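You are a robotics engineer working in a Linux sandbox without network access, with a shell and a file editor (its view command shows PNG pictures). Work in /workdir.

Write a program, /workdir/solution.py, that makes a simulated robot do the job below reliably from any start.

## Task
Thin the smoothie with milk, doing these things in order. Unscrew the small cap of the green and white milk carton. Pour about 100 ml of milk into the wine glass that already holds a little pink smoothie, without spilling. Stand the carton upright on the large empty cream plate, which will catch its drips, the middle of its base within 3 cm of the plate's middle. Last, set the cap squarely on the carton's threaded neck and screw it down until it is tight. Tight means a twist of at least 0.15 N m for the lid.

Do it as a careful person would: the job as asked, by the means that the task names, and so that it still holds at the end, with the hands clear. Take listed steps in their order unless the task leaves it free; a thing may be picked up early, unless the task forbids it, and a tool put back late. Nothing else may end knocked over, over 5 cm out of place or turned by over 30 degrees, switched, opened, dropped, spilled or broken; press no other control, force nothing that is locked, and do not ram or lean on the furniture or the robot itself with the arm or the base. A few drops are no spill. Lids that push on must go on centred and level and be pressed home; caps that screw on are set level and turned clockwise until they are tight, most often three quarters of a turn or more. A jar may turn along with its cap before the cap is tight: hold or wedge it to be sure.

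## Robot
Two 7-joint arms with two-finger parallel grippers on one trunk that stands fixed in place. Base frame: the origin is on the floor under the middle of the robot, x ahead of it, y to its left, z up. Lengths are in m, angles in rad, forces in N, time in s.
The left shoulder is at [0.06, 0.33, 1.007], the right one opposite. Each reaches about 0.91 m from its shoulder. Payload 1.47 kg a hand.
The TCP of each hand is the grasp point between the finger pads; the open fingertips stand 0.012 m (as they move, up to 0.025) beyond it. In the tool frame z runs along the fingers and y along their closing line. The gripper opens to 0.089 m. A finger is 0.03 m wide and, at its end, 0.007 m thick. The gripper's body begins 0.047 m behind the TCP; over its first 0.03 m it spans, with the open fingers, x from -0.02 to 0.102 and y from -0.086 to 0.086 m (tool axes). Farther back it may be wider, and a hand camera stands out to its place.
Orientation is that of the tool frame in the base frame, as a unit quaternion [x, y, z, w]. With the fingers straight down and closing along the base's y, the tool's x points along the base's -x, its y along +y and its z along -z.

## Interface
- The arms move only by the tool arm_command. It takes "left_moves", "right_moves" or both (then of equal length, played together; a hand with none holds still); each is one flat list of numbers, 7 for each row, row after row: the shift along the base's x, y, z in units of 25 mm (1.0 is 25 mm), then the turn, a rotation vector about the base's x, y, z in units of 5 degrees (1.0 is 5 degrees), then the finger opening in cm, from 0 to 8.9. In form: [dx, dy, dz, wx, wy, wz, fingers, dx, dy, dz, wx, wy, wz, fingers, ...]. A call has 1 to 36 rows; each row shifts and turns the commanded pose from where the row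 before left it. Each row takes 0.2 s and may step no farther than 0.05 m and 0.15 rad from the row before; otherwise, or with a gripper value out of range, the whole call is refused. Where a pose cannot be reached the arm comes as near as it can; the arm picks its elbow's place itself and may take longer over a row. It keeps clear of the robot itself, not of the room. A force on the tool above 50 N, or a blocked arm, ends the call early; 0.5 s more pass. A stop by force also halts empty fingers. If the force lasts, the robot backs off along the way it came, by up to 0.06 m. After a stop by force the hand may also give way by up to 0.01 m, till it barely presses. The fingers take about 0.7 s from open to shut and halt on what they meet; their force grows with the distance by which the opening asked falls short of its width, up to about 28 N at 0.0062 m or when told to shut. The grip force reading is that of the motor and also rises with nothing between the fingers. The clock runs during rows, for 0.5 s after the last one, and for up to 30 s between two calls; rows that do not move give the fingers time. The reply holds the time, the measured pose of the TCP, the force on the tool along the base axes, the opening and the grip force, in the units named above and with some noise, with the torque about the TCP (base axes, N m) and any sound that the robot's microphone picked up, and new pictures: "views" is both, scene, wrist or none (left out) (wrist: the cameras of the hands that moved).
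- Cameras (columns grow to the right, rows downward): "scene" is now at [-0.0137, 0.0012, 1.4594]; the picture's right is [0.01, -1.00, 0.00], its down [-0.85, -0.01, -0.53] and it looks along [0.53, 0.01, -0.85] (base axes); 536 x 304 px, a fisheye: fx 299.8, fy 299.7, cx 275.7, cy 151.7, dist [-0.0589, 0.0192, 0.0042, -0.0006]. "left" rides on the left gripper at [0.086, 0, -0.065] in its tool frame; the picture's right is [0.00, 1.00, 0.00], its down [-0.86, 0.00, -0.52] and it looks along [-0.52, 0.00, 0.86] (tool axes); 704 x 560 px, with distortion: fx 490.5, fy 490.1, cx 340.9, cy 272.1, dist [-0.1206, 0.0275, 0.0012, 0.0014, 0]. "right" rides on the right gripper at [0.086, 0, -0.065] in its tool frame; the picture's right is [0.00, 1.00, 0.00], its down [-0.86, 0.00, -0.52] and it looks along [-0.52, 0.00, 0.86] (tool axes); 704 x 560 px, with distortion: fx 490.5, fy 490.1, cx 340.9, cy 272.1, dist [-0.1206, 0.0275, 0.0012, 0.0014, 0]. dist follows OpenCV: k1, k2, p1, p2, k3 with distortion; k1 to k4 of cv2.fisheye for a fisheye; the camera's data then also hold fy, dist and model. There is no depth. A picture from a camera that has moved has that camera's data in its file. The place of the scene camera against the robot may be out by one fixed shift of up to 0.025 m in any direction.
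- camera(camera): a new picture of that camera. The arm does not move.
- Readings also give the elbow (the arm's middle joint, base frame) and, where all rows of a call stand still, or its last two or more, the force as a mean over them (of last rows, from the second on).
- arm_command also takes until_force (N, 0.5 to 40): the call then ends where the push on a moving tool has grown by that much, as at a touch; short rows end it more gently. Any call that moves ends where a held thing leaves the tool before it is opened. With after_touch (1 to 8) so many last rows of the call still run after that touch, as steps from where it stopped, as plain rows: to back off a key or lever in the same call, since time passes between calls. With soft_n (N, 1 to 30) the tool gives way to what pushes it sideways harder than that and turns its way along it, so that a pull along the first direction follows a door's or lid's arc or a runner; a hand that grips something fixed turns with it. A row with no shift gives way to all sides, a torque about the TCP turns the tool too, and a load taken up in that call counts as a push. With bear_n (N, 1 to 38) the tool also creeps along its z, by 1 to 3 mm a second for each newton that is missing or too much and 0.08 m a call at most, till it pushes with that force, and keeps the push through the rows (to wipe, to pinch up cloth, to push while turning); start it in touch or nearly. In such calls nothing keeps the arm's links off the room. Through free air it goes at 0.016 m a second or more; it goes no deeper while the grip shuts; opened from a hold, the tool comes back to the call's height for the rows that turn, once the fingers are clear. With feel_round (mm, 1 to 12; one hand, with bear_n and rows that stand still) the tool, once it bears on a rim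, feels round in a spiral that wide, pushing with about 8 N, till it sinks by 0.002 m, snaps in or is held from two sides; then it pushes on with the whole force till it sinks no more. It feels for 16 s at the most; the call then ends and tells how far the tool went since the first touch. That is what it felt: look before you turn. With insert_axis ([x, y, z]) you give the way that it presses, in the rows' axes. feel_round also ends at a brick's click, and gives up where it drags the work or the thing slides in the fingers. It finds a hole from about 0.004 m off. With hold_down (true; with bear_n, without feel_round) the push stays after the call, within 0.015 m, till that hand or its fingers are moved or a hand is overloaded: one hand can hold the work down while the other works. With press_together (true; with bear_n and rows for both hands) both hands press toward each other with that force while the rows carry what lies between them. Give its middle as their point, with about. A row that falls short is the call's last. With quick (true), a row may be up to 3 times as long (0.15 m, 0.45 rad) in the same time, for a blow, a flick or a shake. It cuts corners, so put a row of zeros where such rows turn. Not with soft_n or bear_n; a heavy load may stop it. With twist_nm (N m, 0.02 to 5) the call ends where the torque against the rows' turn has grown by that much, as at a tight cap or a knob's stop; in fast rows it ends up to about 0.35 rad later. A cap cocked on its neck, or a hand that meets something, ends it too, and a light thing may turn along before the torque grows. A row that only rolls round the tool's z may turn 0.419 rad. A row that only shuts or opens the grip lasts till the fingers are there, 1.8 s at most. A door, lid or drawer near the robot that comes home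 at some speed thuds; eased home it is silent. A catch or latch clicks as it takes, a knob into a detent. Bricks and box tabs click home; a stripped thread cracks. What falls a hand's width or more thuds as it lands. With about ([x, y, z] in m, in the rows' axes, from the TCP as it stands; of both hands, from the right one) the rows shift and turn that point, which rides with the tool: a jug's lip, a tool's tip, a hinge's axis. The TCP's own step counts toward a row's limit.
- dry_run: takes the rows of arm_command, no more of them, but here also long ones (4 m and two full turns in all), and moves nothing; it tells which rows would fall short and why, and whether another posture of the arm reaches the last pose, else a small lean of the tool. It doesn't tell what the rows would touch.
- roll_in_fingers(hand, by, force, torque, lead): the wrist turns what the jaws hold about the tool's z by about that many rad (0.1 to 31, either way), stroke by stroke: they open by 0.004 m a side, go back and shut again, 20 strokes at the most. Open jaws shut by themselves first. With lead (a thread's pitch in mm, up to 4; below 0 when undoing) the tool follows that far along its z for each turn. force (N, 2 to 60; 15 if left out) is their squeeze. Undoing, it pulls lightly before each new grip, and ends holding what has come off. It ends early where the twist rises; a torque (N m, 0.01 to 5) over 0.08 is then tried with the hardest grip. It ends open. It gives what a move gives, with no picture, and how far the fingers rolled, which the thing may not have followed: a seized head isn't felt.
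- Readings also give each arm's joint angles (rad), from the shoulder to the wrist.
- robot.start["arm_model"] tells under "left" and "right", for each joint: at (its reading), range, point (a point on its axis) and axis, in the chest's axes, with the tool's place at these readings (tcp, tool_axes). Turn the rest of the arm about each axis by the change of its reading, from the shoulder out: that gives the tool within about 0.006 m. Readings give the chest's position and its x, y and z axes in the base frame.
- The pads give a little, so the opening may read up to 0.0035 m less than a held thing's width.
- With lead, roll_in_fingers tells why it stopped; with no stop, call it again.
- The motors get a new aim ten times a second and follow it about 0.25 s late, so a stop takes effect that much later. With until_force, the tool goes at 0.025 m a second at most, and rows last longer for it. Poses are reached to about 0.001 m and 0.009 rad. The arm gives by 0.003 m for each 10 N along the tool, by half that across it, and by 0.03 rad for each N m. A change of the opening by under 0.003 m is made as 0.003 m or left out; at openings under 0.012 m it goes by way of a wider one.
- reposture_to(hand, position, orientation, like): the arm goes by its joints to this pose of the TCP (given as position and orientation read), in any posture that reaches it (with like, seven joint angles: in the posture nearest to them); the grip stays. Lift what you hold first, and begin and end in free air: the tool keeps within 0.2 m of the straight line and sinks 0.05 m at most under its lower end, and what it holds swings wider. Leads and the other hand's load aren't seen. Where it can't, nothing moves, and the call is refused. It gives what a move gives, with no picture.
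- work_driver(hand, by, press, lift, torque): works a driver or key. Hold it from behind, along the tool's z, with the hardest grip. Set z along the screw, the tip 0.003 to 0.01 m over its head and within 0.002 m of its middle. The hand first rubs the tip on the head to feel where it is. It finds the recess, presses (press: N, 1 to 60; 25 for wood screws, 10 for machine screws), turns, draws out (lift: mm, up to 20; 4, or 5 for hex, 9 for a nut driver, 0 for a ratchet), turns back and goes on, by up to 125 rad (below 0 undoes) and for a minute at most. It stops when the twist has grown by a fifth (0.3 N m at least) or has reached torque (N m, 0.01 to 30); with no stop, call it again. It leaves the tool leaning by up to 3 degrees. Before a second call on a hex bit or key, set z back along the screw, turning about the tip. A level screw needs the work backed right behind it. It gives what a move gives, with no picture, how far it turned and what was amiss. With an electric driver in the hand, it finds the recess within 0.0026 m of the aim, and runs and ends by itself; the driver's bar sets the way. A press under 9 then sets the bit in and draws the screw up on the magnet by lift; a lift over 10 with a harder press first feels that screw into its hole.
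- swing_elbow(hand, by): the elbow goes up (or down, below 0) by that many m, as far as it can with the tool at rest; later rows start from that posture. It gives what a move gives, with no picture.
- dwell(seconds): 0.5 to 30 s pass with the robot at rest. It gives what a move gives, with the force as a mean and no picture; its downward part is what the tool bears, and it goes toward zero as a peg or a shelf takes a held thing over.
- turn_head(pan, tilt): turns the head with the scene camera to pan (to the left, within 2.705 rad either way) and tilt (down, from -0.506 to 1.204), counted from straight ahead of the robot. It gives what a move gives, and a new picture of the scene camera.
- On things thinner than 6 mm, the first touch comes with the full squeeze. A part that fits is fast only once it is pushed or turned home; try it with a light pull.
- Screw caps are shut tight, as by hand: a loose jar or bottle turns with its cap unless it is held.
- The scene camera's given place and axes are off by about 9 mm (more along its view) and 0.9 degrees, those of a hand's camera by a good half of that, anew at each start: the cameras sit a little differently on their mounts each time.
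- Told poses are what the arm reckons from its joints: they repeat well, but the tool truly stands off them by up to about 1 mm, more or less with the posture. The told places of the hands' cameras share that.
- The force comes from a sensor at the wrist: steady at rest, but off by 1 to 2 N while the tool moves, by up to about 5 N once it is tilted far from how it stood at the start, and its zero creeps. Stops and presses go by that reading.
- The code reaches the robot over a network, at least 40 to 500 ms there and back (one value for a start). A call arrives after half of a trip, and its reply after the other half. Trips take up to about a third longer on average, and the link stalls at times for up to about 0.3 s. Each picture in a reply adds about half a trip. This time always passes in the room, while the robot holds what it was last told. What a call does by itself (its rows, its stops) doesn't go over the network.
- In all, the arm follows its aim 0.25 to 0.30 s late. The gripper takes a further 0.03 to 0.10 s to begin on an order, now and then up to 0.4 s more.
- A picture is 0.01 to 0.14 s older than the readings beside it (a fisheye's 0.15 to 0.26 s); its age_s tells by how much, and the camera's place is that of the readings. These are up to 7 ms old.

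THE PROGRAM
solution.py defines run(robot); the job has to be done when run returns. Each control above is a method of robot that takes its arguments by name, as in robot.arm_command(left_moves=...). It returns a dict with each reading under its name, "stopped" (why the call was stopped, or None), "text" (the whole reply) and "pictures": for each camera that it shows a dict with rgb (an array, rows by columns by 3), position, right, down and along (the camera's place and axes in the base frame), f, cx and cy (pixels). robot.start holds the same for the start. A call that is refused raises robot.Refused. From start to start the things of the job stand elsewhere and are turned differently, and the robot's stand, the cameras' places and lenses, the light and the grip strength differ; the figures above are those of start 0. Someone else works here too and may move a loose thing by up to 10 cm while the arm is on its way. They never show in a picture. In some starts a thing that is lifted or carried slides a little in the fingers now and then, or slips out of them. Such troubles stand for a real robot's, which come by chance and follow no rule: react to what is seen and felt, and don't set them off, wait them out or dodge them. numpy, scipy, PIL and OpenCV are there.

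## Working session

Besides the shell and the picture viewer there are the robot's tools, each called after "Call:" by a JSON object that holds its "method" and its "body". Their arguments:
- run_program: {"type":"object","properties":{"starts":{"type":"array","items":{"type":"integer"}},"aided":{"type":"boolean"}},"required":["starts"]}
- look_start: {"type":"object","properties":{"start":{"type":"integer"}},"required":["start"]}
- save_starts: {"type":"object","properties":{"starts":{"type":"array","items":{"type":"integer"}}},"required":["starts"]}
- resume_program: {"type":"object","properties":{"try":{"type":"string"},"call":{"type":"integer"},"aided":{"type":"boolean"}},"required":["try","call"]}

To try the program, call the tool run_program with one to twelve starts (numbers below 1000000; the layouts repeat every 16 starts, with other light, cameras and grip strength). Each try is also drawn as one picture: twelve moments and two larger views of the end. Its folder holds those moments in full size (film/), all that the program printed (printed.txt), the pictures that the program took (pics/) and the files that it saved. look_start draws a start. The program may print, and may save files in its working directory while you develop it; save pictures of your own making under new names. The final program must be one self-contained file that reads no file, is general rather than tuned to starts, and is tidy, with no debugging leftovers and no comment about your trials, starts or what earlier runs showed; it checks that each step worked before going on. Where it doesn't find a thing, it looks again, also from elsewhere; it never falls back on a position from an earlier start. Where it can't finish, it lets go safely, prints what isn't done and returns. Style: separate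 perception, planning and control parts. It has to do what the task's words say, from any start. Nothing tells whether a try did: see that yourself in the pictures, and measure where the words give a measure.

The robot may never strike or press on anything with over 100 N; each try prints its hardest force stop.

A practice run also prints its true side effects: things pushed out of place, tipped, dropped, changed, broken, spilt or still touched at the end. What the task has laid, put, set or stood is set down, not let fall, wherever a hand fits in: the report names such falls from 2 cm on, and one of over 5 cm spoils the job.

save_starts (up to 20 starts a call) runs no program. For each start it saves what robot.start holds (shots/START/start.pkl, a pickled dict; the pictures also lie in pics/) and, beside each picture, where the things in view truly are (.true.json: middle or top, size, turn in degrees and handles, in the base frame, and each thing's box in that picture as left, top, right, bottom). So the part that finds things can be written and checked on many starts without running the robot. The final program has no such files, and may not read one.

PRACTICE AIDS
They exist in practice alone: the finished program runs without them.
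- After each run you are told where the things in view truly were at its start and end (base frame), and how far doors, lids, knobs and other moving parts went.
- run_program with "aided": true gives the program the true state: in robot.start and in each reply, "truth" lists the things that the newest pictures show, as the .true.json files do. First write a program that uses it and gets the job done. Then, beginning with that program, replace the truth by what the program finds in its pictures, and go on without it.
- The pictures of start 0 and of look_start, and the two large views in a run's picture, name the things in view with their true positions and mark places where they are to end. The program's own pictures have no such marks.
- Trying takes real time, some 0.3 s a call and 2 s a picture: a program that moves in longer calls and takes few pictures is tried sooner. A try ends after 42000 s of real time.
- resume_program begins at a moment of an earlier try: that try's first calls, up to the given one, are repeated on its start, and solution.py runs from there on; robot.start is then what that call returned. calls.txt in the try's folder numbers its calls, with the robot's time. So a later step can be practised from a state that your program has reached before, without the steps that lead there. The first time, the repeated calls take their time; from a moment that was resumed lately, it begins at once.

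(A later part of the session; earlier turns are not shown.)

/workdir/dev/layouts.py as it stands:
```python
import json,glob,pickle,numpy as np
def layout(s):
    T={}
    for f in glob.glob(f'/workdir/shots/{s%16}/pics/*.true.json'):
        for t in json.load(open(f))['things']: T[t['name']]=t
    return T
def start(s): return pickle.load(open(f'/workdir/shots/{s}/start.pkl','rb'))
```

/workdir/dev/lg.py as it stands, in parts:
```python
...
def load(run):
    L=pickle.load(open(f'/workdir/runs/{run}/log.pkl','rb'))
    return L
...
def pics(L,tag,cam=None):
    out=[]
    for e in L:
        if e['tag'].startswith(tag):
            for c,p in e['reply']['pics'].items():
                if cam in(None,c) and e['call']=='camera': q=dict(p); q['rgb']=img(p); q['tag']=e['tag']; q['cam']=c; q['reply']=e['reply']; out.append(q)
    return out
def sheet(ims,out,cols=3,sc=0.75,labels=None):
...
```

```bash
cd /workdir; cat src/60_job.py
```

```text
# ---------------------------------------------------------------------------
# Control: the job
# ---------------------------------------------------------------------------

CARTON_SQUEEZE = 0.054       # opening asked for a gentle grip on the carton
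CAP_SQUEEZE = 0.020          # and for a firm one on the cap
ROUND_CAP = 0.045            # opening that passes round the cap
TIGHT = 0.25                 # twist on the cap, in N m
POUR_LAG = 1.2               # seconds for which milk still arrives after a look


def attempt(step, recover, tries=4):
    """Runs a step; after a setback it recovers and tries again."""
    for tries_left in reversed(range(tries)):
        try:
            return step()
        except Trouble as trouble:
            if not tries_left:
                raise
            print(f"Trying again: {trouble}.")
            recover()


class Job:
    """The steps of the job, and what is known of the things on the table."""

    def __init__(self, robot):
        self.link = Link(robot)
        self.left, self.right = Hand(self.link, "left"), Hand(self.link, "right")
        self.table = TABLE_GUESS
        self.carton = self.plate = self.pool = None
        self.clearance = self.spot = None
        self.hold = None             # the right hand's side grip on the carton
        self.lifted = False          # whether the right hand bears the carton
        self.has_cap = False
        self.milk = None             # in the carton before the pour
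        self.first_level = None      # in the glass before the pour
        self.poured = 0.0

    # Looking

    def survey(self):
        """Finds the carton, the plate and the glass, and maps the bare table."""
        hands = self.left, self.right
        views = [hand.view_in(self.link.robot.start) for hand in hands]
        for ahead, lean in ((0.38, 0.15), (0.46, 0.45), (0.36, -0.15), (None, None)):
            things = [find(views, self.table) for find in (find_carton, find_plate, find_pool)]
            if all(thing is not None for thing in things):
                break
            if ahead is None:
                names = [name for name, thing in zip(("carton", "plate", "glass"), things) if thing is None]
                raise Trouble(f"the {' and the '.join(names)} could not be found")
            for hand in hands:
                hand.travel(survey_pose(hand, ahead, lean))
                views.append(hand.look())
        self.carton, self.plate, self.pool = things
        self.clearance = bare_table(views, self.table, self.carton)
        self.left.travel(resting_pose(self.left))

    def seek(self, hand, name, find, near):
        """Looks for a thing from high up, from several sides of where it was last seen."""
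        target = at_height(near, self.table + 0.08)
        outward = np.sign(hand.arm.shoulder[1])
        hand.rise_to(self.table + CARTON_HEIGHT + HOVER)
        for aside in (-50, -95, 0, 45):
            bearing = hand.arm.azimuth(target) + np.pi + outward * aside * DEGREE
            try:
                hand.travel(viewpoint(hand, target, 0.48, 65 * DEGREE, bearing))
            except Trouble:
                continue
            found = find([hand.look()], self.table)
            if found is not None:
                return found
        raise Trouble(f"the {name} could not be found again")

    def calibrate(self, hand):
        """Measures the carton from all sides, which also tells how the hand's camera sits."""
        views = []
        for pose in calibration_poses(hand, self.carton.flange):
            hand.travel(pose)
            views.append(hand.look())
        carton = calibrate_on_carton(views, self.table)
        if carton is None:
            raise Trouble("the carton did not stay in its place")
        self.carton = carton
        return views

    # Taking hold of the carton

    def take_carton(self):
        self.spot = work_spot(self.left, self.clearance, self.table, self.plate, self.pool)
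        self.hover_over_carton()
        self.move_to_spot()
        self.grip_from_side()

    def hover_over_carton(self):
        for _ in range(5):
            aim = self.carton
            self.right.travel(down_pose(self.right, aim.flange + HOVER * UP, [aim.yaw, aim.yaw + np.pi]))
            seen = find_carton([self.right.look()], self.table)
            self.carton = seen or self.seek(self.right, "carton", find_carton, aim.flange)
            if seen and level_distance(seen.flange, aim.flange) < 0.02 and abs(wrap(seen.yaw - aim.yaw, np.pi)) < 0.15:
                return
        raise Trouble("the right hand could not line up with the carton")

    def squeeze_carton(self):
        self.right.set_fingers(CARTON_SQUEEZE)
        if not CARTON_SQUEEZE + 0.002 < self.right.gap < CARTON_WIDTH + 0.003:
            raise Trouble("the fingers did not close on the carton's sides")

    def move_to_spot(self):
        """Takes the carton by its top, weighs it, and stands it ready for the side grip."""
        hand, flange = self.right, at_height(self.carton.flange, self.table + CARTON_HEIGHT)
        heading = heading_of(hand.axes[:, 0])
        hand.go(flange + 0.03 * UP, tool_down(heading + wrap(self.carton.yaw - heading, np.pi)), speed=0.12)
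        try:
            hand.go(flange + TOP_GRIP * UP, until_force=5.0)
        except Trouble:
            hand.rise_to(flange[2] + HOVER)
            self.calibrate(hand)
            raise
        free_force, grip_height = hand.lift_force, hand.position[2]
        self.squeeze_carton()
        self.lifted = True
        hand.go(hand.position + 0.035 * UP, speed=0.06)
        weight = free_force - hand.lift_force
        if weight < EMPTY_WEIGHT + 0.8 * WANTED * MILK_WEIGHT:
            raise Trouble("the carton did not come up with the hand")
        self.milk = (weight - EMPTY_WEIGHT) / MILK_WEIGHT
        lift = carrying_lift(self.clearance, flange, self.spot, self.pool, 0.035)
        hand.rise_to(grip_height + lift, speed=0.12)
        heading = side_heading(hand, self.spot)
        hand.travel(down_pose(hand, at_height(self.spot, grip_height + lift), [heading, heading + np.pi]), speed=0.13)
        self.carton = Carton(self.spot + CARTON_HEIGHT * UP, heading)
        hand.touch_down(lift)
        self.lifted = False
        hand.set_fingers(OPEN)

    def grip_from_side(self):
        hand, aim = self.right, self.carton
        behind = aim.flange - 0.105 * level_dir(aim.yaw)
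        hand.rise_to(aim.flange[2] + 0.19)
        hand.repose(side_pose(hand, behind + 0.165 * UP, aim.yaw))
        hand.go(behind + 0.10 * UP)
        self.expect_carton(find_carton([hand.look()], self.table), aim, 0.025)
        hand.go(behind - SIDE_GRIP[0] * UP)
        self.calibration_views = self.calibrate(self.left)
        self.expect_carton(self.carton, aim, 0.03)
        R = tool_level(aim.yaw + wrap(self.carton.yaw - aim.yaw, np.pi))
        hand.go(self.carton.flange - 0.08 * R[:, 2], R, about=SIDE_GRIP)
        hand.go(self.carton.flange, R, about=SIDE_GRIP, until_force=3.0)
        self.squeeze_carton()
        self.expect_carton(fit_carton([self.left.look()], self.carton), self.carton, 0.008)
        self.hold = Hold(hand.look(), self.carton)

    def expect_carton(self, seen, aim, leeway):
        self.carton = seen or aim
        if not seen or level_distance(seen.flange, aim.flange) > leeway or abs(wrap(seen.yaw - aim.yaw, np.pi)) > 0.2:
            raise Trouble("the carton is not where it was")

    def clear_off(self):
        """Leaves the carton standing and takes both hands back up, fingers downward."""
        hand = self.right
        self.left.rise_to(self.table + CARTON_HEIGHT + HOVER)
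        self.left.travel(resting_pose(self.left))
        self.release_carton()
        if hand.axes[2, 2] > -0.5:
            hand.rise_to(self.table + 0.36)
            hand.repose(resting_pose(hand))

    def release_carton(self):
        hand = self.right
        if self.lifted and self.hold:
            self.set_on_spot()
        elif self.lifted:
            hand.touch_down(hand.position[2] - (self.table + CARTON_HEIGHT + TOP_GRIP))
        self.lifted, self.hold = False, None
        hand.set_fingers(OPEN)
        if hand.position[2] < self.table + CARTON_HEIGHT + 0.05:
            hand.go(hand.position - 0.03 * hand.axes[:, 2], speed=0.08)
        hand.rise_to(self.table + CARTON_HEIGHT + 0.11)

    # The cap

    def unscrew(self):
        hand, flange = self.left, self.carton.flange
        hand.set_fingers(ROUND_CAP)
        hand.travel(down_pose(hand, flange + 0.045 * UP, self.carton.yaw + np.array([-0.5, 0.5]) * np.pi))
        R = hand.axes
        hand.touch_down(0.045 - finger_reach(ROUND_CAP))
        self.note_touch(hand.position[2] - finger_reach(ROUND_CAP) + 0.001)
        self.grip_cap(R)
        for _ in range(3):
            why, _ = hand.roll(by=-12, force=30, lead=-THREAD_PITCH * 1000)
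            if "come off" in why:
                break
        else:
            raise Trouble("the cap did not come off")
        hand.go(hand.position + 0.03 * UP, speed=0.05)
        self.has_cap = True
        self.check_cap(hand.look())
        hand.rise_to(flange[2] + HOVER)

    def note_touch(self, flange_height):
        print('DEV touch', flange_height, self.carton.flange)

    def grip_cap(self, R):
        hand, grip = self.left, self.carton.flange + CAP_GRIP * UP
        hand.go(grip, R)
        hand.settle(grip, R)
        hand.set_fingers(CAP_SQUEEZE)
        if abs(hand.gap - 2 * CAP_RADIUS) > 0.003:
            raise Trouble("the fingers did not close on the cap")

    def check_cap(self, view):
        if self.left.gap < 2 * CAP_RADIUS - 0.004 or not shows_cap(view):
            self.has_cap = False
            raise Trouble("the cap is not in the hand")

    def leave_cap(self):
        """Opens the left hand where it is, at the neck, and lifts it off."""
        self.has_cap = False
        self.left.set_fingers(ROUND_CAP)
        self.left.rise_to(self.carton.flange[2] + HOVER)

    def screw_on(self):
        hand, views = self.left, []
        above, azimuth = self.carton.flange + HOVER * UP, hand.arm.azimuth(self.carton.flange)
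        for twist in (-55, 95):
            hand.travel(down_pose(hand, above, [azimuth + twist * DEGREE]))
            views.append(hand.look())
        self.check_cap(views[-1])
        self.expect_carton(fit_carton(views, self.carton), self.carton, 0.02)
        flange, R = self.carton.flange, tool_down(heading_of(hand.axes[:, 0]))
        hand.go(flange + (CAP_GRIP + 0.016) * UP, R, speed=0.1)
        hand.settle(flange + (CAP_GRIP + 0.016) * UP, R)
        hand.touch_down(0.011)
        print('DEV seated', hand.position - flange - CAP_GRIP * UP)
        if hand.position[2] > flange[2] + CAP_GRIP + 0.0062:
            hand.stay(bear_n=6, feel_round=4)
        for _ in range(3):
            why, _ = hand.roll(by=12, force=20, lead=THREAD_PITCH * 1000, torque=TIGHT)
            if "torque" in why:
                break
        self.leave_cap()
        lift = cap_lift(hand.look(), self.carton)
        print('DEV lift', lift)
        if "torque" not in why or lift is None or lift > CAP_CLEARANCE + 0.0015:
            raise Trouble("the cap is not screwed down")

    # Carrying the open carton

    def check_hold(self):
        """Follows the carton's sliding in the fingers; a long slide calls for a new grip."""
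        if not self.hold.follow(self.right.look()):
            raise Trouble("the carton is not seen in the hand")
        print('DEV hold', self.hold.shift, self.hold.pitch)
        if np.linalg.norm(self.hold.flange - SIDE_GRIP) > 0.012 or abs(self.hold.pitch) > 5 * DEGREE:
            raise Trouble("the carton slid in the fingers")

    def upright(self, heading):
        """The tool's axes with which the held carton hangs upright."""
        return tool_level(heading) @ turn([0, -self.hold.pitch, 0])

    def carry(self, place, lift, heading=None):
        """Brings the upright carton's base this far above a place."""
        heading = side_heading(self.right, place) if heading is None else heading
        self.right.go(place + (lift + CARTON_HEIGHT) * UP, self.upright(heading), about=self.hold.flange,
                      speed=0.14, spin=0.6)

    def lift_carton(self):
        if not self.lifted:
            self.lifted = True
            self.right.go(self.right.position + 0.025 * UP, speed=0.05)
            self.check_hold()

    def back_to_spot(self, lift):
        """Brings the carton from wherever it is to above the work spot."""
        hand = self.right
        if hand.axes[2, 0] < 0.9:
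            tilt = min(60 * DEGREE, np.arccos(hand.axes[2, 0]))
            high, heading = self.table + GLASS_RIM + 0.11, side_heading(hand, self.spot)
            hand.go(at_height(hand.position, high), tool_level(heading_of(hand.axes[:, 2]), tilt), speed=0.08, spin=0.4)
            hand.go(at_height(self.spot, high), tool_level(heading, tilt), speed=0.16)
            self.hold.follow(hand.look())
            self.carry(self.spot, lift)
        base = hand.in_base(self.hold.flange) - CARTON_HEIGHT * UP
        if level_distance(base, self.spot) > 0.03:
            high = max(base[2] - self.table, carrying_lift(self.clearance, base, self.spot, self.pool, 0.05))
            self.carry(at_height(base, self.table), high, heading_of(hand.axes[:, 2]))
            self.carry(self.spot, high)
        if hand.in_base(self.hold.flange)[2] > self.table + CARTON_HEIGHT + lift + 0.01:
            self.carry(self.spot, lift)

    def set_on_spot(self):
        self.back_to_spot(0.05)
        self.set_down(self.table)

    def set_down(self, floor):
        """Lowers the carton by feel, and opens the fingers so that it stands by itself."""
        hand = self.right
        self.hold.follow(hand.look())
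        hand.touch_down(max(0.0, hand.in_base(self.hold.flange)[2] - CARTON_HEIGHT - floor))
        self.lifted = False
        self.carton = Carton(at_height(hand.in_base(self.hold.flange), floor + CARTON_HEIGHT),
                             heading_of(hand.axes[:, 2]))
        hand.set_fingers(CARTON_WIDTH + 0.012)

    def grip_again(self):
        self.right.go(self.carton.flange, tool_level(self.carton.yaw), about=SIDE_GRIP, speed=0.06)
        self.squeeze_carton()
        self.check_hold()
        self.carton = self.carton._replace(flange=at_height(self.right.in_base(self.hold.flange), self.carton.flange[2]))

    def rest_carton(self):
        """Stands the carton on the work spot and takes it anew."""
        if self.lifted:
            self.set_on_spot()
            self.grip_again()

    # Pouring

    def watch_glass(self):
        """Sets the left camera on the glass, from where it can see the level during the pour."""
        for _ in range(4):
            aim, heading = self.pool, pouring_heading(self.right, self.clearance, self.pool)
            self.left.travel(viewpoint(self.left, at_height(aim, self.table + 0.13), 0.32, 38 * DEGREE,
                                       heading + 135 * DEGREE, 20 * DEGREE))
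            view = self.left.look()
            seen = self.find_glass([view], self.table)
            self.pool = self.seek(self.left, "glass", self.find_glass, aim) if seen is None else seen
            if seen is not None and level_distance(seen, aim) < 0.03:
                if self.first_level is None:
                    self.first_level = read_level(view, self.pool, self.table) or self.pool[2]
                return heading
        raise Trouble("the glass could not be kept in view")

    def find_glass(self, views, table):
        pool = find_pool(views, table, self.pool[2] - table)
        return pool if pool is not None and level_distance(pool, self.pool) < 0.14 else None

    def measure_poured(self):
        level = read_level(self.left.look(), self.pool, self.table)
        if level is None:
            return None
        self.pool = at_height(self.pool, level)
        return bowl_volume(self.first_level - self.table, level - self.table)

    def tilt_over_glass(self, heading, tilt, **options):
        R = tool_level(heading, tilt) @ turn([0, -self.hold.pitch, 0])
        self.right.go(lip_place(self.pool, self.table, heading, tilt), R, about=self.hold.lip, **options)

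    def pour(self):
        hand, heading = self.right, self.watch_glass()
        brim = brim_tilt(self.milk - self.poured)
        self.lift_carton()
        high, tilt = self.table + GLASS_RIM + 0.11, min(60 * DEGREE, brim - 20 * DEGREE)
        hand.go(at_height(hand.position, high), tool_level(heading_of(hand.axes[:, 2]), tilt), speed=0.14, spin=0.5)
        R = tool_level(heading, tilt)
        hand.go(at_height(self.pool - R @ self.hold.lip, high), R, speed=0.14, spin=0.5)
        self.check_hold()
        self.check_glass()
        self.tilt_over_glass(heading, brim - 8 * DEGREE, speed=0.08, spin=0.3)
        self.check_hold()
        self.check_glass()
        tilt = brim - 3 * DEGREE
        for _ in range(3):
            tilt = self.let_run(heading, tilt)
            if self.poured > 0.9 * WANTED:
                return
            tilt -= 2 * DEGREE
        raise Trouble(f"only {self.poured:.0f} ml went into the glass")

    def check_glass(self):
        seen = fit_pool([self.left.look()], self.pool, self.table)
        if seen is None or level_distance(seen, self.pool) > 0.006:
            raise Trouble("the glass is not where it was")

    def let_run(self, heading, tilt):
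        """Tilts step by step till the level in the glass has risen enough; gives the last tilt."""
        hand, before = self.right, self.poured
        self.tilt_over_glass(heading, tilt, speed=0.03, spin=0.1)
        full_force, clock, flow, cycle = hand.lift_force, self.link.readings["time_s"], 0.0, 0.0
        last_tilt = brim_tilt(max(self.milk - WANTED, 0)) + 12 * DEGREE
        while self.poured + flow * (POUR_LAG + cycle / 2) < WANTED and tilt < last_tilt:
            tilt += tilt_step(tilt, flow, WANTED - self.poured)
            self.tilt_over_glass(heading, tilt, speed=0.05, spin=0.35)
            cycle, clock = self.link.readings["time_s"] - clock, self.link.readings["time_s"]
            weighed, seen = before + (hand.lift_force - full_force) / MILK_WEIGHT, self.measure_poured()
            poured = weighed if seen is None else max(seen, weighed - 45)
            flow, self.poured = max(0.0, (poured - self.poured) / cycle), poured
            print('DEV pour %.1f tilt %.1f seen %s weighed %.0f flow %.1f' % (clock, tilt / DEGREE, seen, weighed, flow))
        self.tilt_over_glass(heading, brim_tilt(self.milk - self.poured) - 6 * DEGREE, speed=0.1, spin=0.6)
        hand.stay(rows=4)
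        self.poured = self.measure_poured() or self.poured
        print('DEV poured', self.poured, (hand.lift_force - full_force) / MILK_WEIGHT)
        return tilt

    # The plate

    def watch_plate(self):
        for _ in range(4):
            aim = self.plate
            self.left.rise_to(self.table + 0.36)
            self.left.travel(viewpoint(self.left, aim, 0.50, 62 * DEGREE,
                                       side_heading(self.right, aim) + 100 * DEGREE, 20 * DEGREE))
            seen = find_plate([self.left.look()], self.table)
            self.plate = self.seek(self.left, "plate", find_plate, aim) if seen is None else seen
            if seen is not None and level_distance(seen, aim) < 0.04:
                return
        raise Trouble("the plate could not be kept in view")

    def stand_on_plate(self):
        hand = self.right
        self.lift_carton()
        self.back_to_spot(0.05)
        self.watch_plate()
        self.check_hold()
        place = at_height(self.plate, self.table)
        headings = [heading for heading in side_heading(hand, place) + np.array([3, 10, -6, 17, 25]) * DEGREE]
        heading = next((heading for heading in headings if hand.can_reach(
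            [(place + (lift + CARTON_HEIGHT) * UP - tool_level(heading) @ (SIDE_GRIP + [0, 0, back]), tool_level(heading))
             for lift, back in ((0.05, 0), (0, 0), (0, 0.03), (0.2, 0.03))])), headings[0])
        lift = carrying_lift(self.clearance, self.spot, place, self.pool, 0.05)
        self.carry(self.spot, lift)
        self.carry(place, lift, heading)
        self.check_hold()
        seen = fit_plate([self.left.look()], self.plate, least_share=0.4)
        if seen is None or level_distance(seen, self.plate) > 0.01:
            raise Trouble("the plate is not where it was")
        self.set_down(self.table + PLATE_FLOOR)
        self.grip_again()

    def finish(self):
        """Takes both hands off, and makes sure that the carton stands in the plate's middle."""
        self.left.rise_to(self.table + 0.40)
        self.left.travel(viewpoint(self.left, self.plate + 0.06 * UP, 0.46, 68 * DEGREE,
                                   side_heading(self.right, self.plate) + 100 * DEGREE, 20 * DEGREE))
        self.release_carton()
        view = self.left.look()
        carton, plate = fit_carton([view], self.carton), fit_plate([view], self.plate, least_share=0.4)
        print('DEV final', carton, plate)
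        if carton is None or plate is None or level_distance(carton.flange, plate) > 0.025:
            raise Trouble("the carton was not seen standing in the middle of the plate")

    def let_go(self):
        """Sets down whatever the hands hold."""
        self.release_carton()

    def steps(self):
        yield "find the things", self.survey
        yield "take hold of the carton", lambda: attempt(self.take_carton, self.clear_off)
        yield "unscrew the cap", lambda: attempt(self.unscrew, self.leave_cap, 2)
        yield "pour the milk", lambda: attempt(self.pour, self.rest_carton)
        yield "stand the carton on the plate", lambda: attempt(self.stand_on_plate, self.rest_carton)
        yield "screw the cap down", self.screw_on
        yield "check the carton with the hands clear", self.finish


def run(robot):
    job = Job(robot)
    steps = list(job.steps())
    for number, (_, step) in enumerate(steps):
        try:
            step()
        except Trouble as trouble:
            print(f"Stopped: {trouble}. Not done: {', '.join(name for name, _ in steps[number:])}.")
            try:
                job.let_go()
            except Trouble as further:
                print(f"Not all could be set down: {further}.")
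            return
    print(f"Done: about {job.poured:.0f} ml poured, the carton stands on the plate, and its cap is tight.")
```

View /workdir/runs/008_start9/film.png

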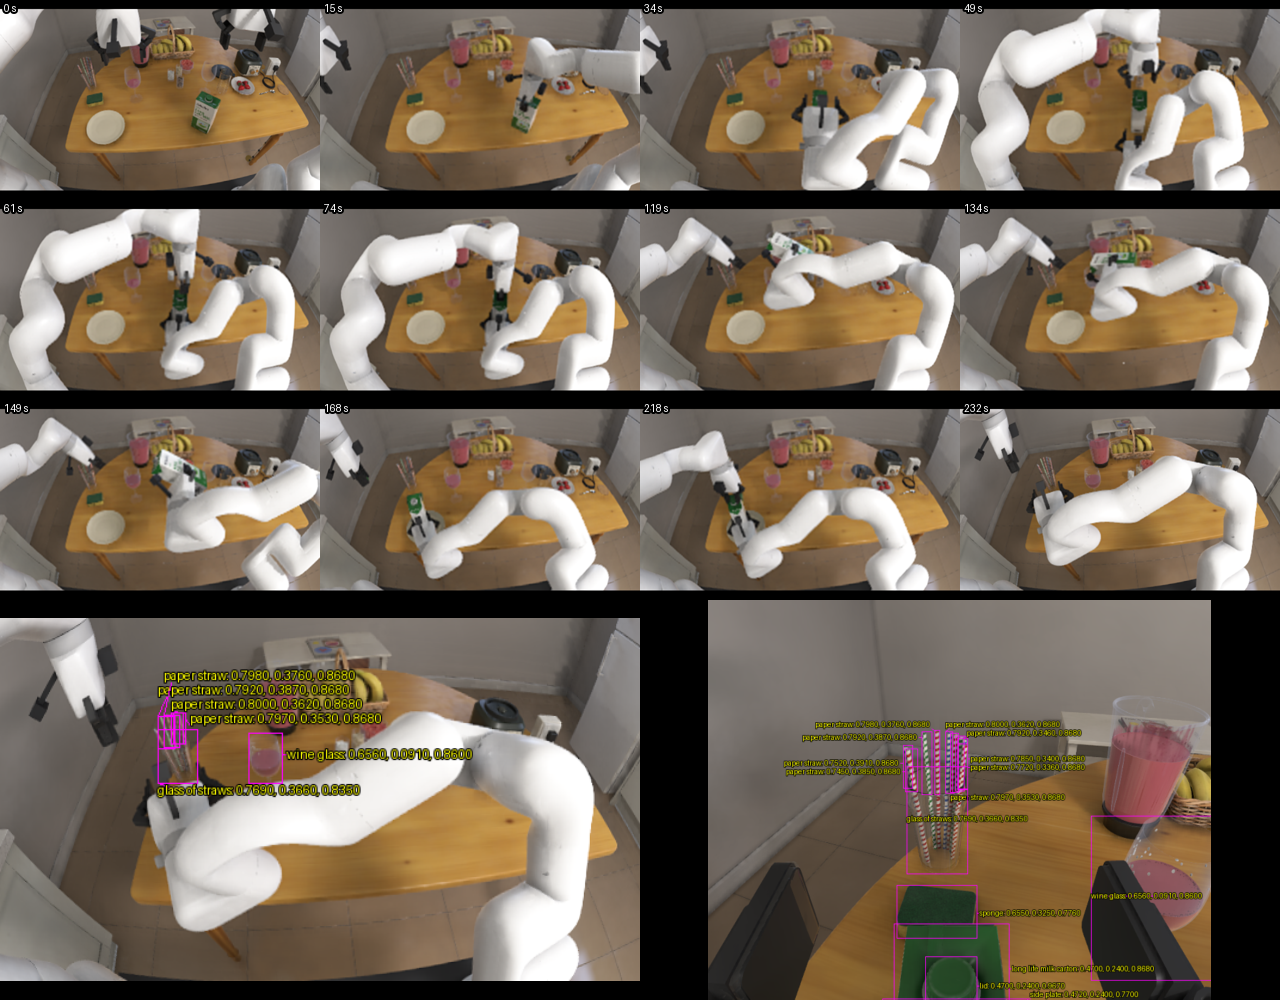

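```bash
cd /workdir; ls runs/008_start9 runs/008_start9/film; cat runs/008_start9/printed.txt; cat runs/008_start3/printed.txt; cat dev/lg.py dev/pl.py
```

```text
runs/008_start9:
calls.txt
film
film.png
log.pkl
pics
printed.txt
solution.py

runs/008_start9/film:
00_0s.png
01_15s.png
02_34s.png
03_49s.png
04_61s.png
05_74s.png
06_119s.png
07_134s.png
08_149s.png
09_168s.png
10_218s.png
11_232s.png
DEV touch 0.9520825544497864 [ 0.4666 -0.1119  0.9527]
DEV hold [ 0. -0. -0.] -1.1182191100009122e-16
DEV hold [ 0. -0. -0.] 2.0753785809294336e-16
DEV hold [ 0. -0. -0.] -1.9227332873570153e-16
DEV pour 127.5 tilt 90.6 seen 0.0 weighed 0 flow 0.0
DEV pour 128.6 tilt 91.9 seen 0.0 weighed -20 flow 0.0
DEV pour 130.0 tilt 93.2 seen 0.0 weighed -20 flow 0.0
DEV pour 131.2 tilt 94.5 seen -3.9805610259574986 weighed 10 flow 0.0
DEV pour 132.5 tilt 95.8 seen -0.8104304743526152 weighed -20 flow 2.4
DEV pour 133.7 tilt 97.1 seen 16.450860396873136 weighed -69 flow 14.4
DEV pour 134.8 tilt 97.1 seen 29.717179242962516 weighed 20 flow 12.1
DEV pour 136.0 tilt 97.1 seen 42.72647735868393 weighed 30 flow 10.8
DEV pour 137.3 tilt 97.1 seen 59.56867548991067 weighed 10 flow 13.0
DEV pour 138.5 tilt 97.1 seen 61.71846080380459 weighed 40 flow 1.8
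DEV pour 139.9 tilt 98.9 seen 73.69996943596217 weighed 50 flow 8.6
DEV pour 141.0 tilt 98.9 seen 88.1929558979107 weighed 69 flow 13.2
DEV poured 98.33345622291908 99.00990099009901
DEV hold [ 0. -0. -0.] 9.753512416610675e-17
DEV hold [ 0. -0. -0.] -4.219374398142674e-17
DEV hold [-0.0014 -0.0002 -0.002 ] 0.008037533814953111
DEV seated [-0.0001  0.0002  0.0003]
DEV lift 0.0030448893967657265
DEV final Carton(flange=array([0.469 , 0.2399, 0.9582]), yaw=np.float64(0.3240809375512214)) [0.4709 0.2398 0.7784]
Done: about 98 ml poured, the carton stands on the plate, and its cap is tight.
DEV wall 1135
DEV touch 0.9520825544497864 [ 0.4384 -0.0988  0.9529]
DEV hold [0. 0. 0.] -8.097954802026265e-16
DEV hold [0. 0. 0.] -5.158271578118019e-16
DEV hold [0. 0. 0.] -4.3554747026793533e-16
DEV pour 127.2 tilt 87.2 seen 0.0 weighed -40 flow 0.0
DEV pour 128.7 tilt 88.5 seen -0.7864283604471612 weighed -10 flow 0.0
DEV pour 130.3 tilt 89.8 seen -0.7864283604471612 weighed -20 flow 0.0
DEV pour 131.6 tilt 91.1 seen -4.612959369928799 weighed -30 flow 0.0
DEV pour 132.9 tilt 92.4 seen -8.266461620949322 weighed -40 flow 0.0
DEV pour 134.4 tilt 93.7 seen 0.793545169441724 weighed -10 flow 6.0
DEV pour 135.7 tilt 94.4 seen 20.649853178617615 weighed 10 flow 15.3
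DEV pour 137.0 tilt 94.4 seen 34.013808040405486 weighed -20 flow 10.3
DEV pour 138.3 tilt 94.4 seen 51.26125820403999 weighed 30 flow 13.3
DEV pour 139.5 tilt 94.4 seen 54.41889048486488 weighed 20 flow 2.6
DEV pour 140.8 tilt 95.7 seen 60.796877260466985 weighed 30 flow 4.9
DEV pour 142.1 tilt 96.5 seen 84.85805741731953 weighed 10 flow 18.5
DEV poured 92.7178493909632 59.405940594059416
DEV hold [0. 0. 0.] -8.581149109520383e-16
DEV hold [0. 0. 0.] -8.715652023545755e-16
DEV hold [-0.0032  0.0004 -0.0018] -0.007863531832823857
DEV seated [-0.0002 -0.0003  0.0035]
DEV lift 0.0030293237163452336
DEV final Carton(flange=array([0.4244, 0.2052, 0.9591]), yaw=np.float64(0.3561368808441119)) [0.4257 0.205  0.7785]
Done: about 93 ml poured, the carton stands on the plate, and its cap is tight.
DEV wall 1254
import pickle,sys,cv2,numpy as np
def load(run):
    L=pickle.load(open(f'/workdir/runs/{run}/log.pkl','rb'))
    return L
def img(p): return cv2.imdecode(p['rgb'],1)
def pics(L,tag,cam=None):
    out=[]
    for e in L:
        if e['tag'].startswith(tag):
            for c,p in e['reply']['pics'].items():
                if cam in(None,c) and e['call']=='camera': q=dict(p); q['rgb']=img(p); q['tag']=e['tag']; q['cam']=c; q['reply']=e['reply']; out.append(q)
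    return out
def sheet(ims,out,cols=3,sc=0.75,labels=None):
    ims=[cv2.resize(i,None,fx=sc,fy=sc,interpolation=cv2.INTER_AREA if sc<1 else cv2.INTER_CUBIC) for i in ims]
    h=max(i.shape[0] for i in ims); w=max(i.shape[1] for i in ims)
    W=np.zeros((h*((len(ims)+cols-1)//cols),w*cols,3),np.uint8)
    for k,i in enumerate(ims):
        i=np.ascontiguousarray(i)
        if labels: cv2.putText(i,labels[k],(3,14),0,0.45,(255,255,0),1)
        W[(k//cols)*h:(k//cols)*h+i.shape[0],(k%cols)*w:(k%cols)*w+i.shape[1]]=i
    cv2.imwrite(out,W[...,::-1])
if __name__=='__main__':
    L=load(sys.argv[1]); P=[p for t in sys.argv[4:] for p in pics(L,t)]
    sheet([p['rgb'] for p in P],'/workdir/v/a.png',int(sys.argv[2]),float(sys.argv[3]),[p['tag'] for p in P])
import glob as _g
for _f in sorted(_g.glob('/workdir/src/[0-4]*.py')): exec(compile(open(_f).read(),_f,'exec'))
from lg import load,img,sheet
from layouts import *
np.set_printoptions(precision=4,suppress=True,linewidth=200)
def views(run,cams=None):
    L=load(run); cams=cams or {'left':Camera(),'right':Camera()}; out=[]; st={}; T={}
    for e in L:
        r=e['reply']; st.update(r)
        for t in r.get('truth') or []:
            if t['name']!='wine glass' or 'wine glass' not in T or t['yaw']!=-90.0: T[t['name']]=t
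        if e['call']=='start': continue
        for c,p in r['pics'].items():
            if c=='scene': continue
            q=dict(p); q['rgb']=img(p)
            v=View(q,cams[c],np.array(st[c+'_position']),Rotation.from_quat(st[c+'_orientation']).as_matrix(),st[c+'_finger_gap'])
            v.tag=e['tag']; v.cam=c; v.T=dict(T); v.st=dict(st); v.raw=q['rgb']; out.append(v)
    return out
def sel(V,tag,cam=None): return [v for v in V if v.tag.startswith(tag) and cam in(None,v.cam)]
def shot(s):
    d=start(s); out=[]
    for c in('left','right'):
        v=View(d['pictures'][c],Camera(),np.array(d[c+'_position']),Rotation.from_quat(d[c+'_orientation']).as_matrix(),d[c+'_finger_gap']); v.raw=d['pictures'][c]['rgb']; out.append(v)
    return out
def draw(v,outlines,crop=None,z=2,err=None):
    im=np.clip(v.rgb*(0.6+0.4*v.image('unhidden')[...,None]),0,255).astype(np.uint8)
    allp=np.vstack([v.project(o.points,err) for o in outlines]); c=allp.mean(0).round().astype(int)
    x0,y0=(0,0) if crop is None else np.clip(c-crop//2,0,v.size-crop)
    if crop: im=im[y0:y0+crop,x0:x0+crop]
    im=cv2.resize(im,None,fx=z,fy=z,interpolation=cv2.INTER_CUBIC)
    for o in outlines:
        for p in v.project(o.points,err)[o.on_side(v.origin)]:
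            cv2.circle(im,tuple(int(k) for k in ((p-[x0,y0]+0.5)*z-0.5).round()),1,(255,0,0),-1)
    return im
```

```bash
cd /workdir/dev; python3 - <<'P'
from lg import *
L=load('008_start9')
tw=0
for i,e in enumerate(L):
    r=e['reply']
    print(i,e['call'],e['tag'],'t=%.1f'%r.get('time_s',-1),'wall %.1f think %.2f'%(e['wall'],e['think']), r.get('stopped') or '', r.get('right_ft_force') if 'pour' in e['tag'] else '')
P
```

```text
0 start  t=0.0 wall 0.0 think 0.00  
1 arm_command survey t=3.8 wall 3.0 think 0.56  
2 arm_command take_carton/hover_over_carton t=8.4 wall 3.9 think 0.01  
3 camera take_carton/hover_over_carton t=-1.0 wall 1.6 think 0.00  
4 arm_command take_carton/move_to_spot t=10.6 wall 1.6 think 0.21  
5 arm_command take_carton/move_to_spot t=13.2 wall 2.3 think 0.00  
6 arm_command take_carton/move_to_spot/squeeze_carton t=15.2 wall 3.0 think 0.00  
7 arm_command take_carton/move_to_spot t=16.9 wall 3.6 think 0.00  
8 arm_command take_carton/move_to_spot t=19.6 wall 5.0 think 0.01  
9 arm_command take_carton/move_to_spot t=23.6 wall 6.8 think 0.00 stopped in row 17 (right hand): the force on the tool changed by as much as was asked; the commanded pose now lies on the row's line, as far along as the tool got 
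10 arm_command take_carton/move_to_spot t=25.1 wall 3.2 think 0.00 stopped in row 4 (right hand): the force on the tool changed by as much as was asked; the commanded pose now lies on the row's line, as far along as the tool got 
11 arm_command take_carton/move_to_spot t=26.4 wall 2.2 think 0.00  
12 arm_command take_carton/grip_from_side t=28.7 wall 3.2 think 0.00  
13 reposture_to take_carton/grip_from_side t=32.7 wall 5.7 think 0.00  
14 arm_command take_carton/grip_from_side t=34.2 wall 2.1 think 0.00  
15 camera take_carton/grip_from_side t=-1.0 wall 1.6 think 0.00  
16 arm_command take_carton/grip_from_side t=36.9 wall 3.4 think 0.20  
17 arm_command take_carton/grip_from_side/calibrate t=40.4 wall 4.8 think 0.01  
18 camera take_carton/grip_from_side/calibrate t=-1.0 wall 1.5 think 0.00  
19 arm_command take_carton/grip_from_side/calibrate t=44.5 wall 5.5 think 0.01  
20 camera take_carton/grip_from_side/calibrate t=-1.0 wall 0.8 think 0.00  
21 arm_command take_carton/grip_from_side/calibrate t=48.6 wall 4.9 think 0.01  
22 camera take_carton/grip_from_side/calibrate t=-1.0 wall 0.8 think 0.00  
23 arm_command take_carton/grip_from_side/calibrate t=52.5 wall 4.4 think 0.01  
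24 camera take_carton/grip_from_side/calibrate t=-1.0 wall 0.7 think 0.00  
25 arm_command take_carton/grip_from_side t=54.8 wall 2.3 think 1.00  
26 arm_command take_carton/grip_from_side t=58.7 wall 4.5 think 0.00  
27 arm_command take_carton/grip_from_side/squeeze_carton t=60.5 wall 2.4 think 0.00  
28 camera take_carton/grip_from_side t=-1.0 wall 1.0 think 0.00  
29 camera take_carton/grip_from_side t=-1.0 wall 0.9 think 0.07  
30 arm_command unscrew t=62.5 wall 2.1 think 0.08  
31 arm_command unscrew t=64.0 wall 2.2 think 0.01  
32 arm_command unscrew t=67.6 wall 5.1 think 0.00 stopped in row 15 (left hand): the force on the tool changed by as much as was asked; the commanded pose now lies on the row's line, as far along as the tool got 
33 arm_command unscrew t=69.1 wall 2.6 think 0.00 stopped in row 5 (left hand): the force on the tool changed by as much as was asked; the commanded pose now lies on the row's line, as far along as the tool got 
34 arm_command unscrew/grip_cap t=70.1 wall 1.4 think 0.00  
35 arm_command unscrew/grip_cap t=71.0 wall 1.3 think 0.00  
36 arm_command unscrew/grip_cap t=71.9 wall 1.3 think 0.00  
37 arm_command unscrew/grip_cap t=73.8 wall 3.4 think 0.00  
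38 roll_in_fingers unscrew t=105.5 wall 51.2 think 0.00 it has come off its thread and is still held 
39 arm_command unscrew t=107.1 wall 2.7 think 0.00  
40 camera unscrew t=-1.0 wall 0.8 think 0.00  
41 arm_command unscrew t=108.5 wall 1.8 think 0.01  
42 arm_command pour/watch_glass t=111.2 wall 4.6 think 0.03  [0.2, -0.3, 0.9]
43 camera pour/watch_glass t=-1.0 wall 1.2 think 0.00  None
44 arm_command pour/lift_carton t=113.2 wall 2.8 think 0.11  [0.0, -0.2, -2.6]
45 camera pour/lift_carton/check_hold t=-1.0 wall 0.8 think 0.00  None
46 arm_command pour t=116.9 wall 5.2 think 0.10  [0.1, -0.2, -2.9]
47 arm_command pour t=119.4 wall 3.7 think 0.00  [0.2, -0.4, -2.6]
48 camera pour/check_hold t=-1.0 wall 0.9 think 0.00  None
49 camera pour/check_glass t=-1.0 wall 1.0 think 0.10  None
50 arm_command pour/tilt_over_glass t=123.6 wall 33.6 think 0.05  [0.3, -0.5, -2.9]
51 camera pour/check_hold t=-1.0 wall 4.5 think 0.00  None
52 camera pour/check_glass t=-1.0 wall 10.6 think 0.10  None
53 arm_command pour/let_run/tilt_over_glass t=126.3 wall 63.5 think 0.06  [0.2, -0.3, -2.4]
54 arm_command pour/let_run/tilt_over_glass t=127.5 wall 32.3 think 0.00  [0.3, -0.1, -2.4]
55 camera pour/let_run/measure_poured t=-1.0 wall 4.3 think 0.00  None
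56 arm_command pour/let_run/tilt_over_glass t=128.6 wall 26.1 think 0.05  [0.1, -0.2, -2.6]
57 camera pour/let_run/measure_poured t=-1.0 wall 4.7 think 0.00  None
58 arm_command pour/let_run/tilt_over_glass t=130.0 wall 28.5 think 0.07  [0.1, -0.3, -2.6]
59 camera pour/let_run/measure_poured t=-1.0 wall 4.5 think 0.00  None
60 arm_command pour/let_run/tilt_over_glass t=131.2 wall 31.1 think 0.05  [0.2, -0.1, -2.3]
61 camera pour/let_run/measure_poured t=-1.0 wall 5.5 think 0.00  None
62 arm_command pour/let_run/tilt_over_glass t=132.5 wall 43.8 think 0.07  [-0.2, 0.0, -2.6]
63 camera pour/let_run/measure_poured t=-1.0 wall 5.3 think 0.00  None
64 arm_command pour/let_run/tilt_over_glass t=133.7 wall 38.2 think 0.06  [0.1, -0.1, -3.1]
65 camera pour/let_run/measure_poured t=-1.0 wall 7.2 think 0.00  None
66 arm_command pour/let_run/tilt_over_glass t=134.8 wall 37.2 think 0.05  [0.1, 0.0, -2.2]
67 camera pour/let_run/measure_poured t=-1.0 wall 6.2 think 0.00  None
68 arm_command pour/let_run/tilt_over_glass t=136.0 wall 38.7 think 0.06  [0.2, -0.1, -2.1]
69 camera pour/let_run/measure_poured t=-1.0 wall 7.5 think 0.00  None
70 arm_command pour/let_run/tilt_over_glass t=137.3 wall 43.7 think 0.06  [0.3, -0.1, -2.3]
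71 camera pour/let_run/measure_poured t=-1.0 wall 6.2 think 0.00  None
72 arm_command pour/let_run/tilt_over_glass t=138.5 wall 38.2 think 0.05  [0.2, 0.0, -2.0]
73 camera pour/let_run/measure_poured t=-1.0 wall 5.7 think 0.00  None
74 arm_command pour/let_run/tilt_over_glass t=139.9 wall 41.3 think 0.04  [0.3, -0.1, -1.9]
75 camera pour/let_run/measure_poured t=-1.0 wall 5.4 think 0.00  None
76 arm_command pour/let_run/tilt_over_glass t=141.0 wall 36.6 think 0.04  [0.3, -0.2, -1.7]
77 camera pour/let_run/measure_poured t=-1.0 wall 5.7 think 0.00  None
78 arm_command pour/let_run/tilt_over_glass t=142.8 wall 54.8 think 0.04  [0.5, -0.4, -1.8]
79 arm_command pour/let_run t=144.3 wall 38.8 think 0.00  [0.4, -0.2, -1.4]
80 camera pour/let_run/measure_poured t=-1.0 wall 4.7 think 0.00  None
81 arm_command stand_on_plate/back_to_spot t=147.1 wall 60.2 think 0.12  
82 arm_command stand_on_plate/back_to_spot t=149.4 wall 4.9 think 0.00  
83 camera stand_on_plate/back_to_spot t=-1.0 wall 1.5 think 0.00  
84 arm_command stand_on_plate/back_to_spot/carry t=152.8 wall 6.5 think 0.12  
85 arm_command stand_on_plate/watch_plate t=154.1 wall 2.3 think 0.00  
86 arm_command stand_on_plate/watch_plate t=156.3 wall 4.0 think 0.02  
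87 camera stand_on_plate/watch_plate t=-1.0 wall 1.1 think 0.00  
88 camera stand_on_plate/check_hold t=-1.0 wall 1.4 think 0.10  
89 dry_run stand_on_plate t=-1.0 wall 0.6 think 0.15  
90 arm_command stand_on_plate/carry t=158.0 wall 1.6 think 0.00  
91 arm_command stand_on_plate/carry t=162.1 wall 10.8 think 0.00  
92 camera stand_on_plate/check_hold t=-1.0 wall 1.2 think 0.00  
93 camera stand_on_plate t=-1.0 wall 1.7 think 0.10  
94 camera stand_on_plate/set_down t=-1.0 wall 1.5 think 0.05  
95 arm_command stand_on_plate/set_down t=167.9 wall 9.4 think 0.10 stopped in row 21 (right hand): the force on the tool changed by as much as was asked; the commanded pose now lies on the row's line, as far along as the tool got 
96 arm_command stand_on_plate/set_down t=169.4 wall 3.3 think 0.00 stopped in row 4 (right hand): the force on the tool changed by as much as was asked; the commanded pose now lies on the row's line, as far along as the tool got 
97 arm_command stand_on_plate/set_down t=170.7 wall 2.3 think 0.00  
98 arm_command stand_on_plate/grip_again t=171.6 wall 1.1 think 0.00  
99 arm_command stand_on_plate/grip_again/squeeze_carton t=173.4 wall 3.0 think 0.00  
100 camera stand_on_plate/grip_again/check_hold t=-1.0 wall 0.9 think 0.00  
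101 arm_command screw_on t=179.5 wall 12.7 think 0.11  
102 camera screw_on t=-1.0 wall 1.5 think 0.00  
103 arm_command screw_on t=184.6 wall 11.7 think 0.02  
104 camera screw_on t=-1.0 wall 0.9 think 0.00  
105 arm_command screw_on t=186.7 wall 3.9 think 0.16  
106 arm_command screw_on t=190.7 wall 7.7 think 0.00 stopped in row 17 (left hand): the force on the tool changed by as much as was asked; the commanded pose now lies on the row's line, as far along as the tool got 
107 arm_command screw_on t=192.3 wall 3.7 think 0.00 stopped in row 5 (left hand): the force on the tool changed by as much as was asked; the commanded pose now lies on the row's line, as far along as the tool got 
108 roll_in_fingers screw_on t=217.5 wall 50.9 think 0.00 the twist at the wrist rose to the torque asked for 
109 arm_command screw_on/leave_cap t=218.6 wall 2.2 think 0.00  
110 arm_command screw_on/leave_cap t=220.1 wall 2.5 think 0.00  
111 camera screw_on t=-1.0 wall 0.9 think 0.00  
112 arm_command finish t=222.1 wall 2.9 think 0.10  
113 arm_command finish t=226.4 wall 6.4 think 0.01  
114 arm_command finish/release_carton t=227.7 wall 1.5 think 0.00  
115 arm_command finish/release_carton t=229.2 wall 1.4 think 0.00  
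116 arm_command finish/release_carton t=231.5 wall 2.0 think 0.00  
117 camera finish t=-1.0 wall 0.8 think 0.00  
```

```bash
cd /workdir/dev; python3 - <<'P'
from lg import *
for run in ('008_start9','008_start3'):
    L=load(run)
    P=[p for p in pics(L,'pour','left')]
    print(len(P),[round(p.get('age_s',0),3) for p in P])
    ims=[p['rgb'][60:460,190:530] for p in P]
    sheet(ims,f'/workdir/v/pour_{run}.png',6,0.75,[str(i) for i in range(len(P))])
P
```

```text
16 [0.04, 0.024, 0.042, 0.017, 0.024, 0.038, 0.042, 0.036, 0.026, 0.043, 0.034, 0.034, 0.038, 0.022, 0.016, 0.021]
16 [0.033, 0.044, 0.035, 0.019, 0.043, 0.019, 0.017, 0.021, 0.044, 0.029, 0.023, 0.024, 0.022, 0.02, 0.017, 0.042]
```

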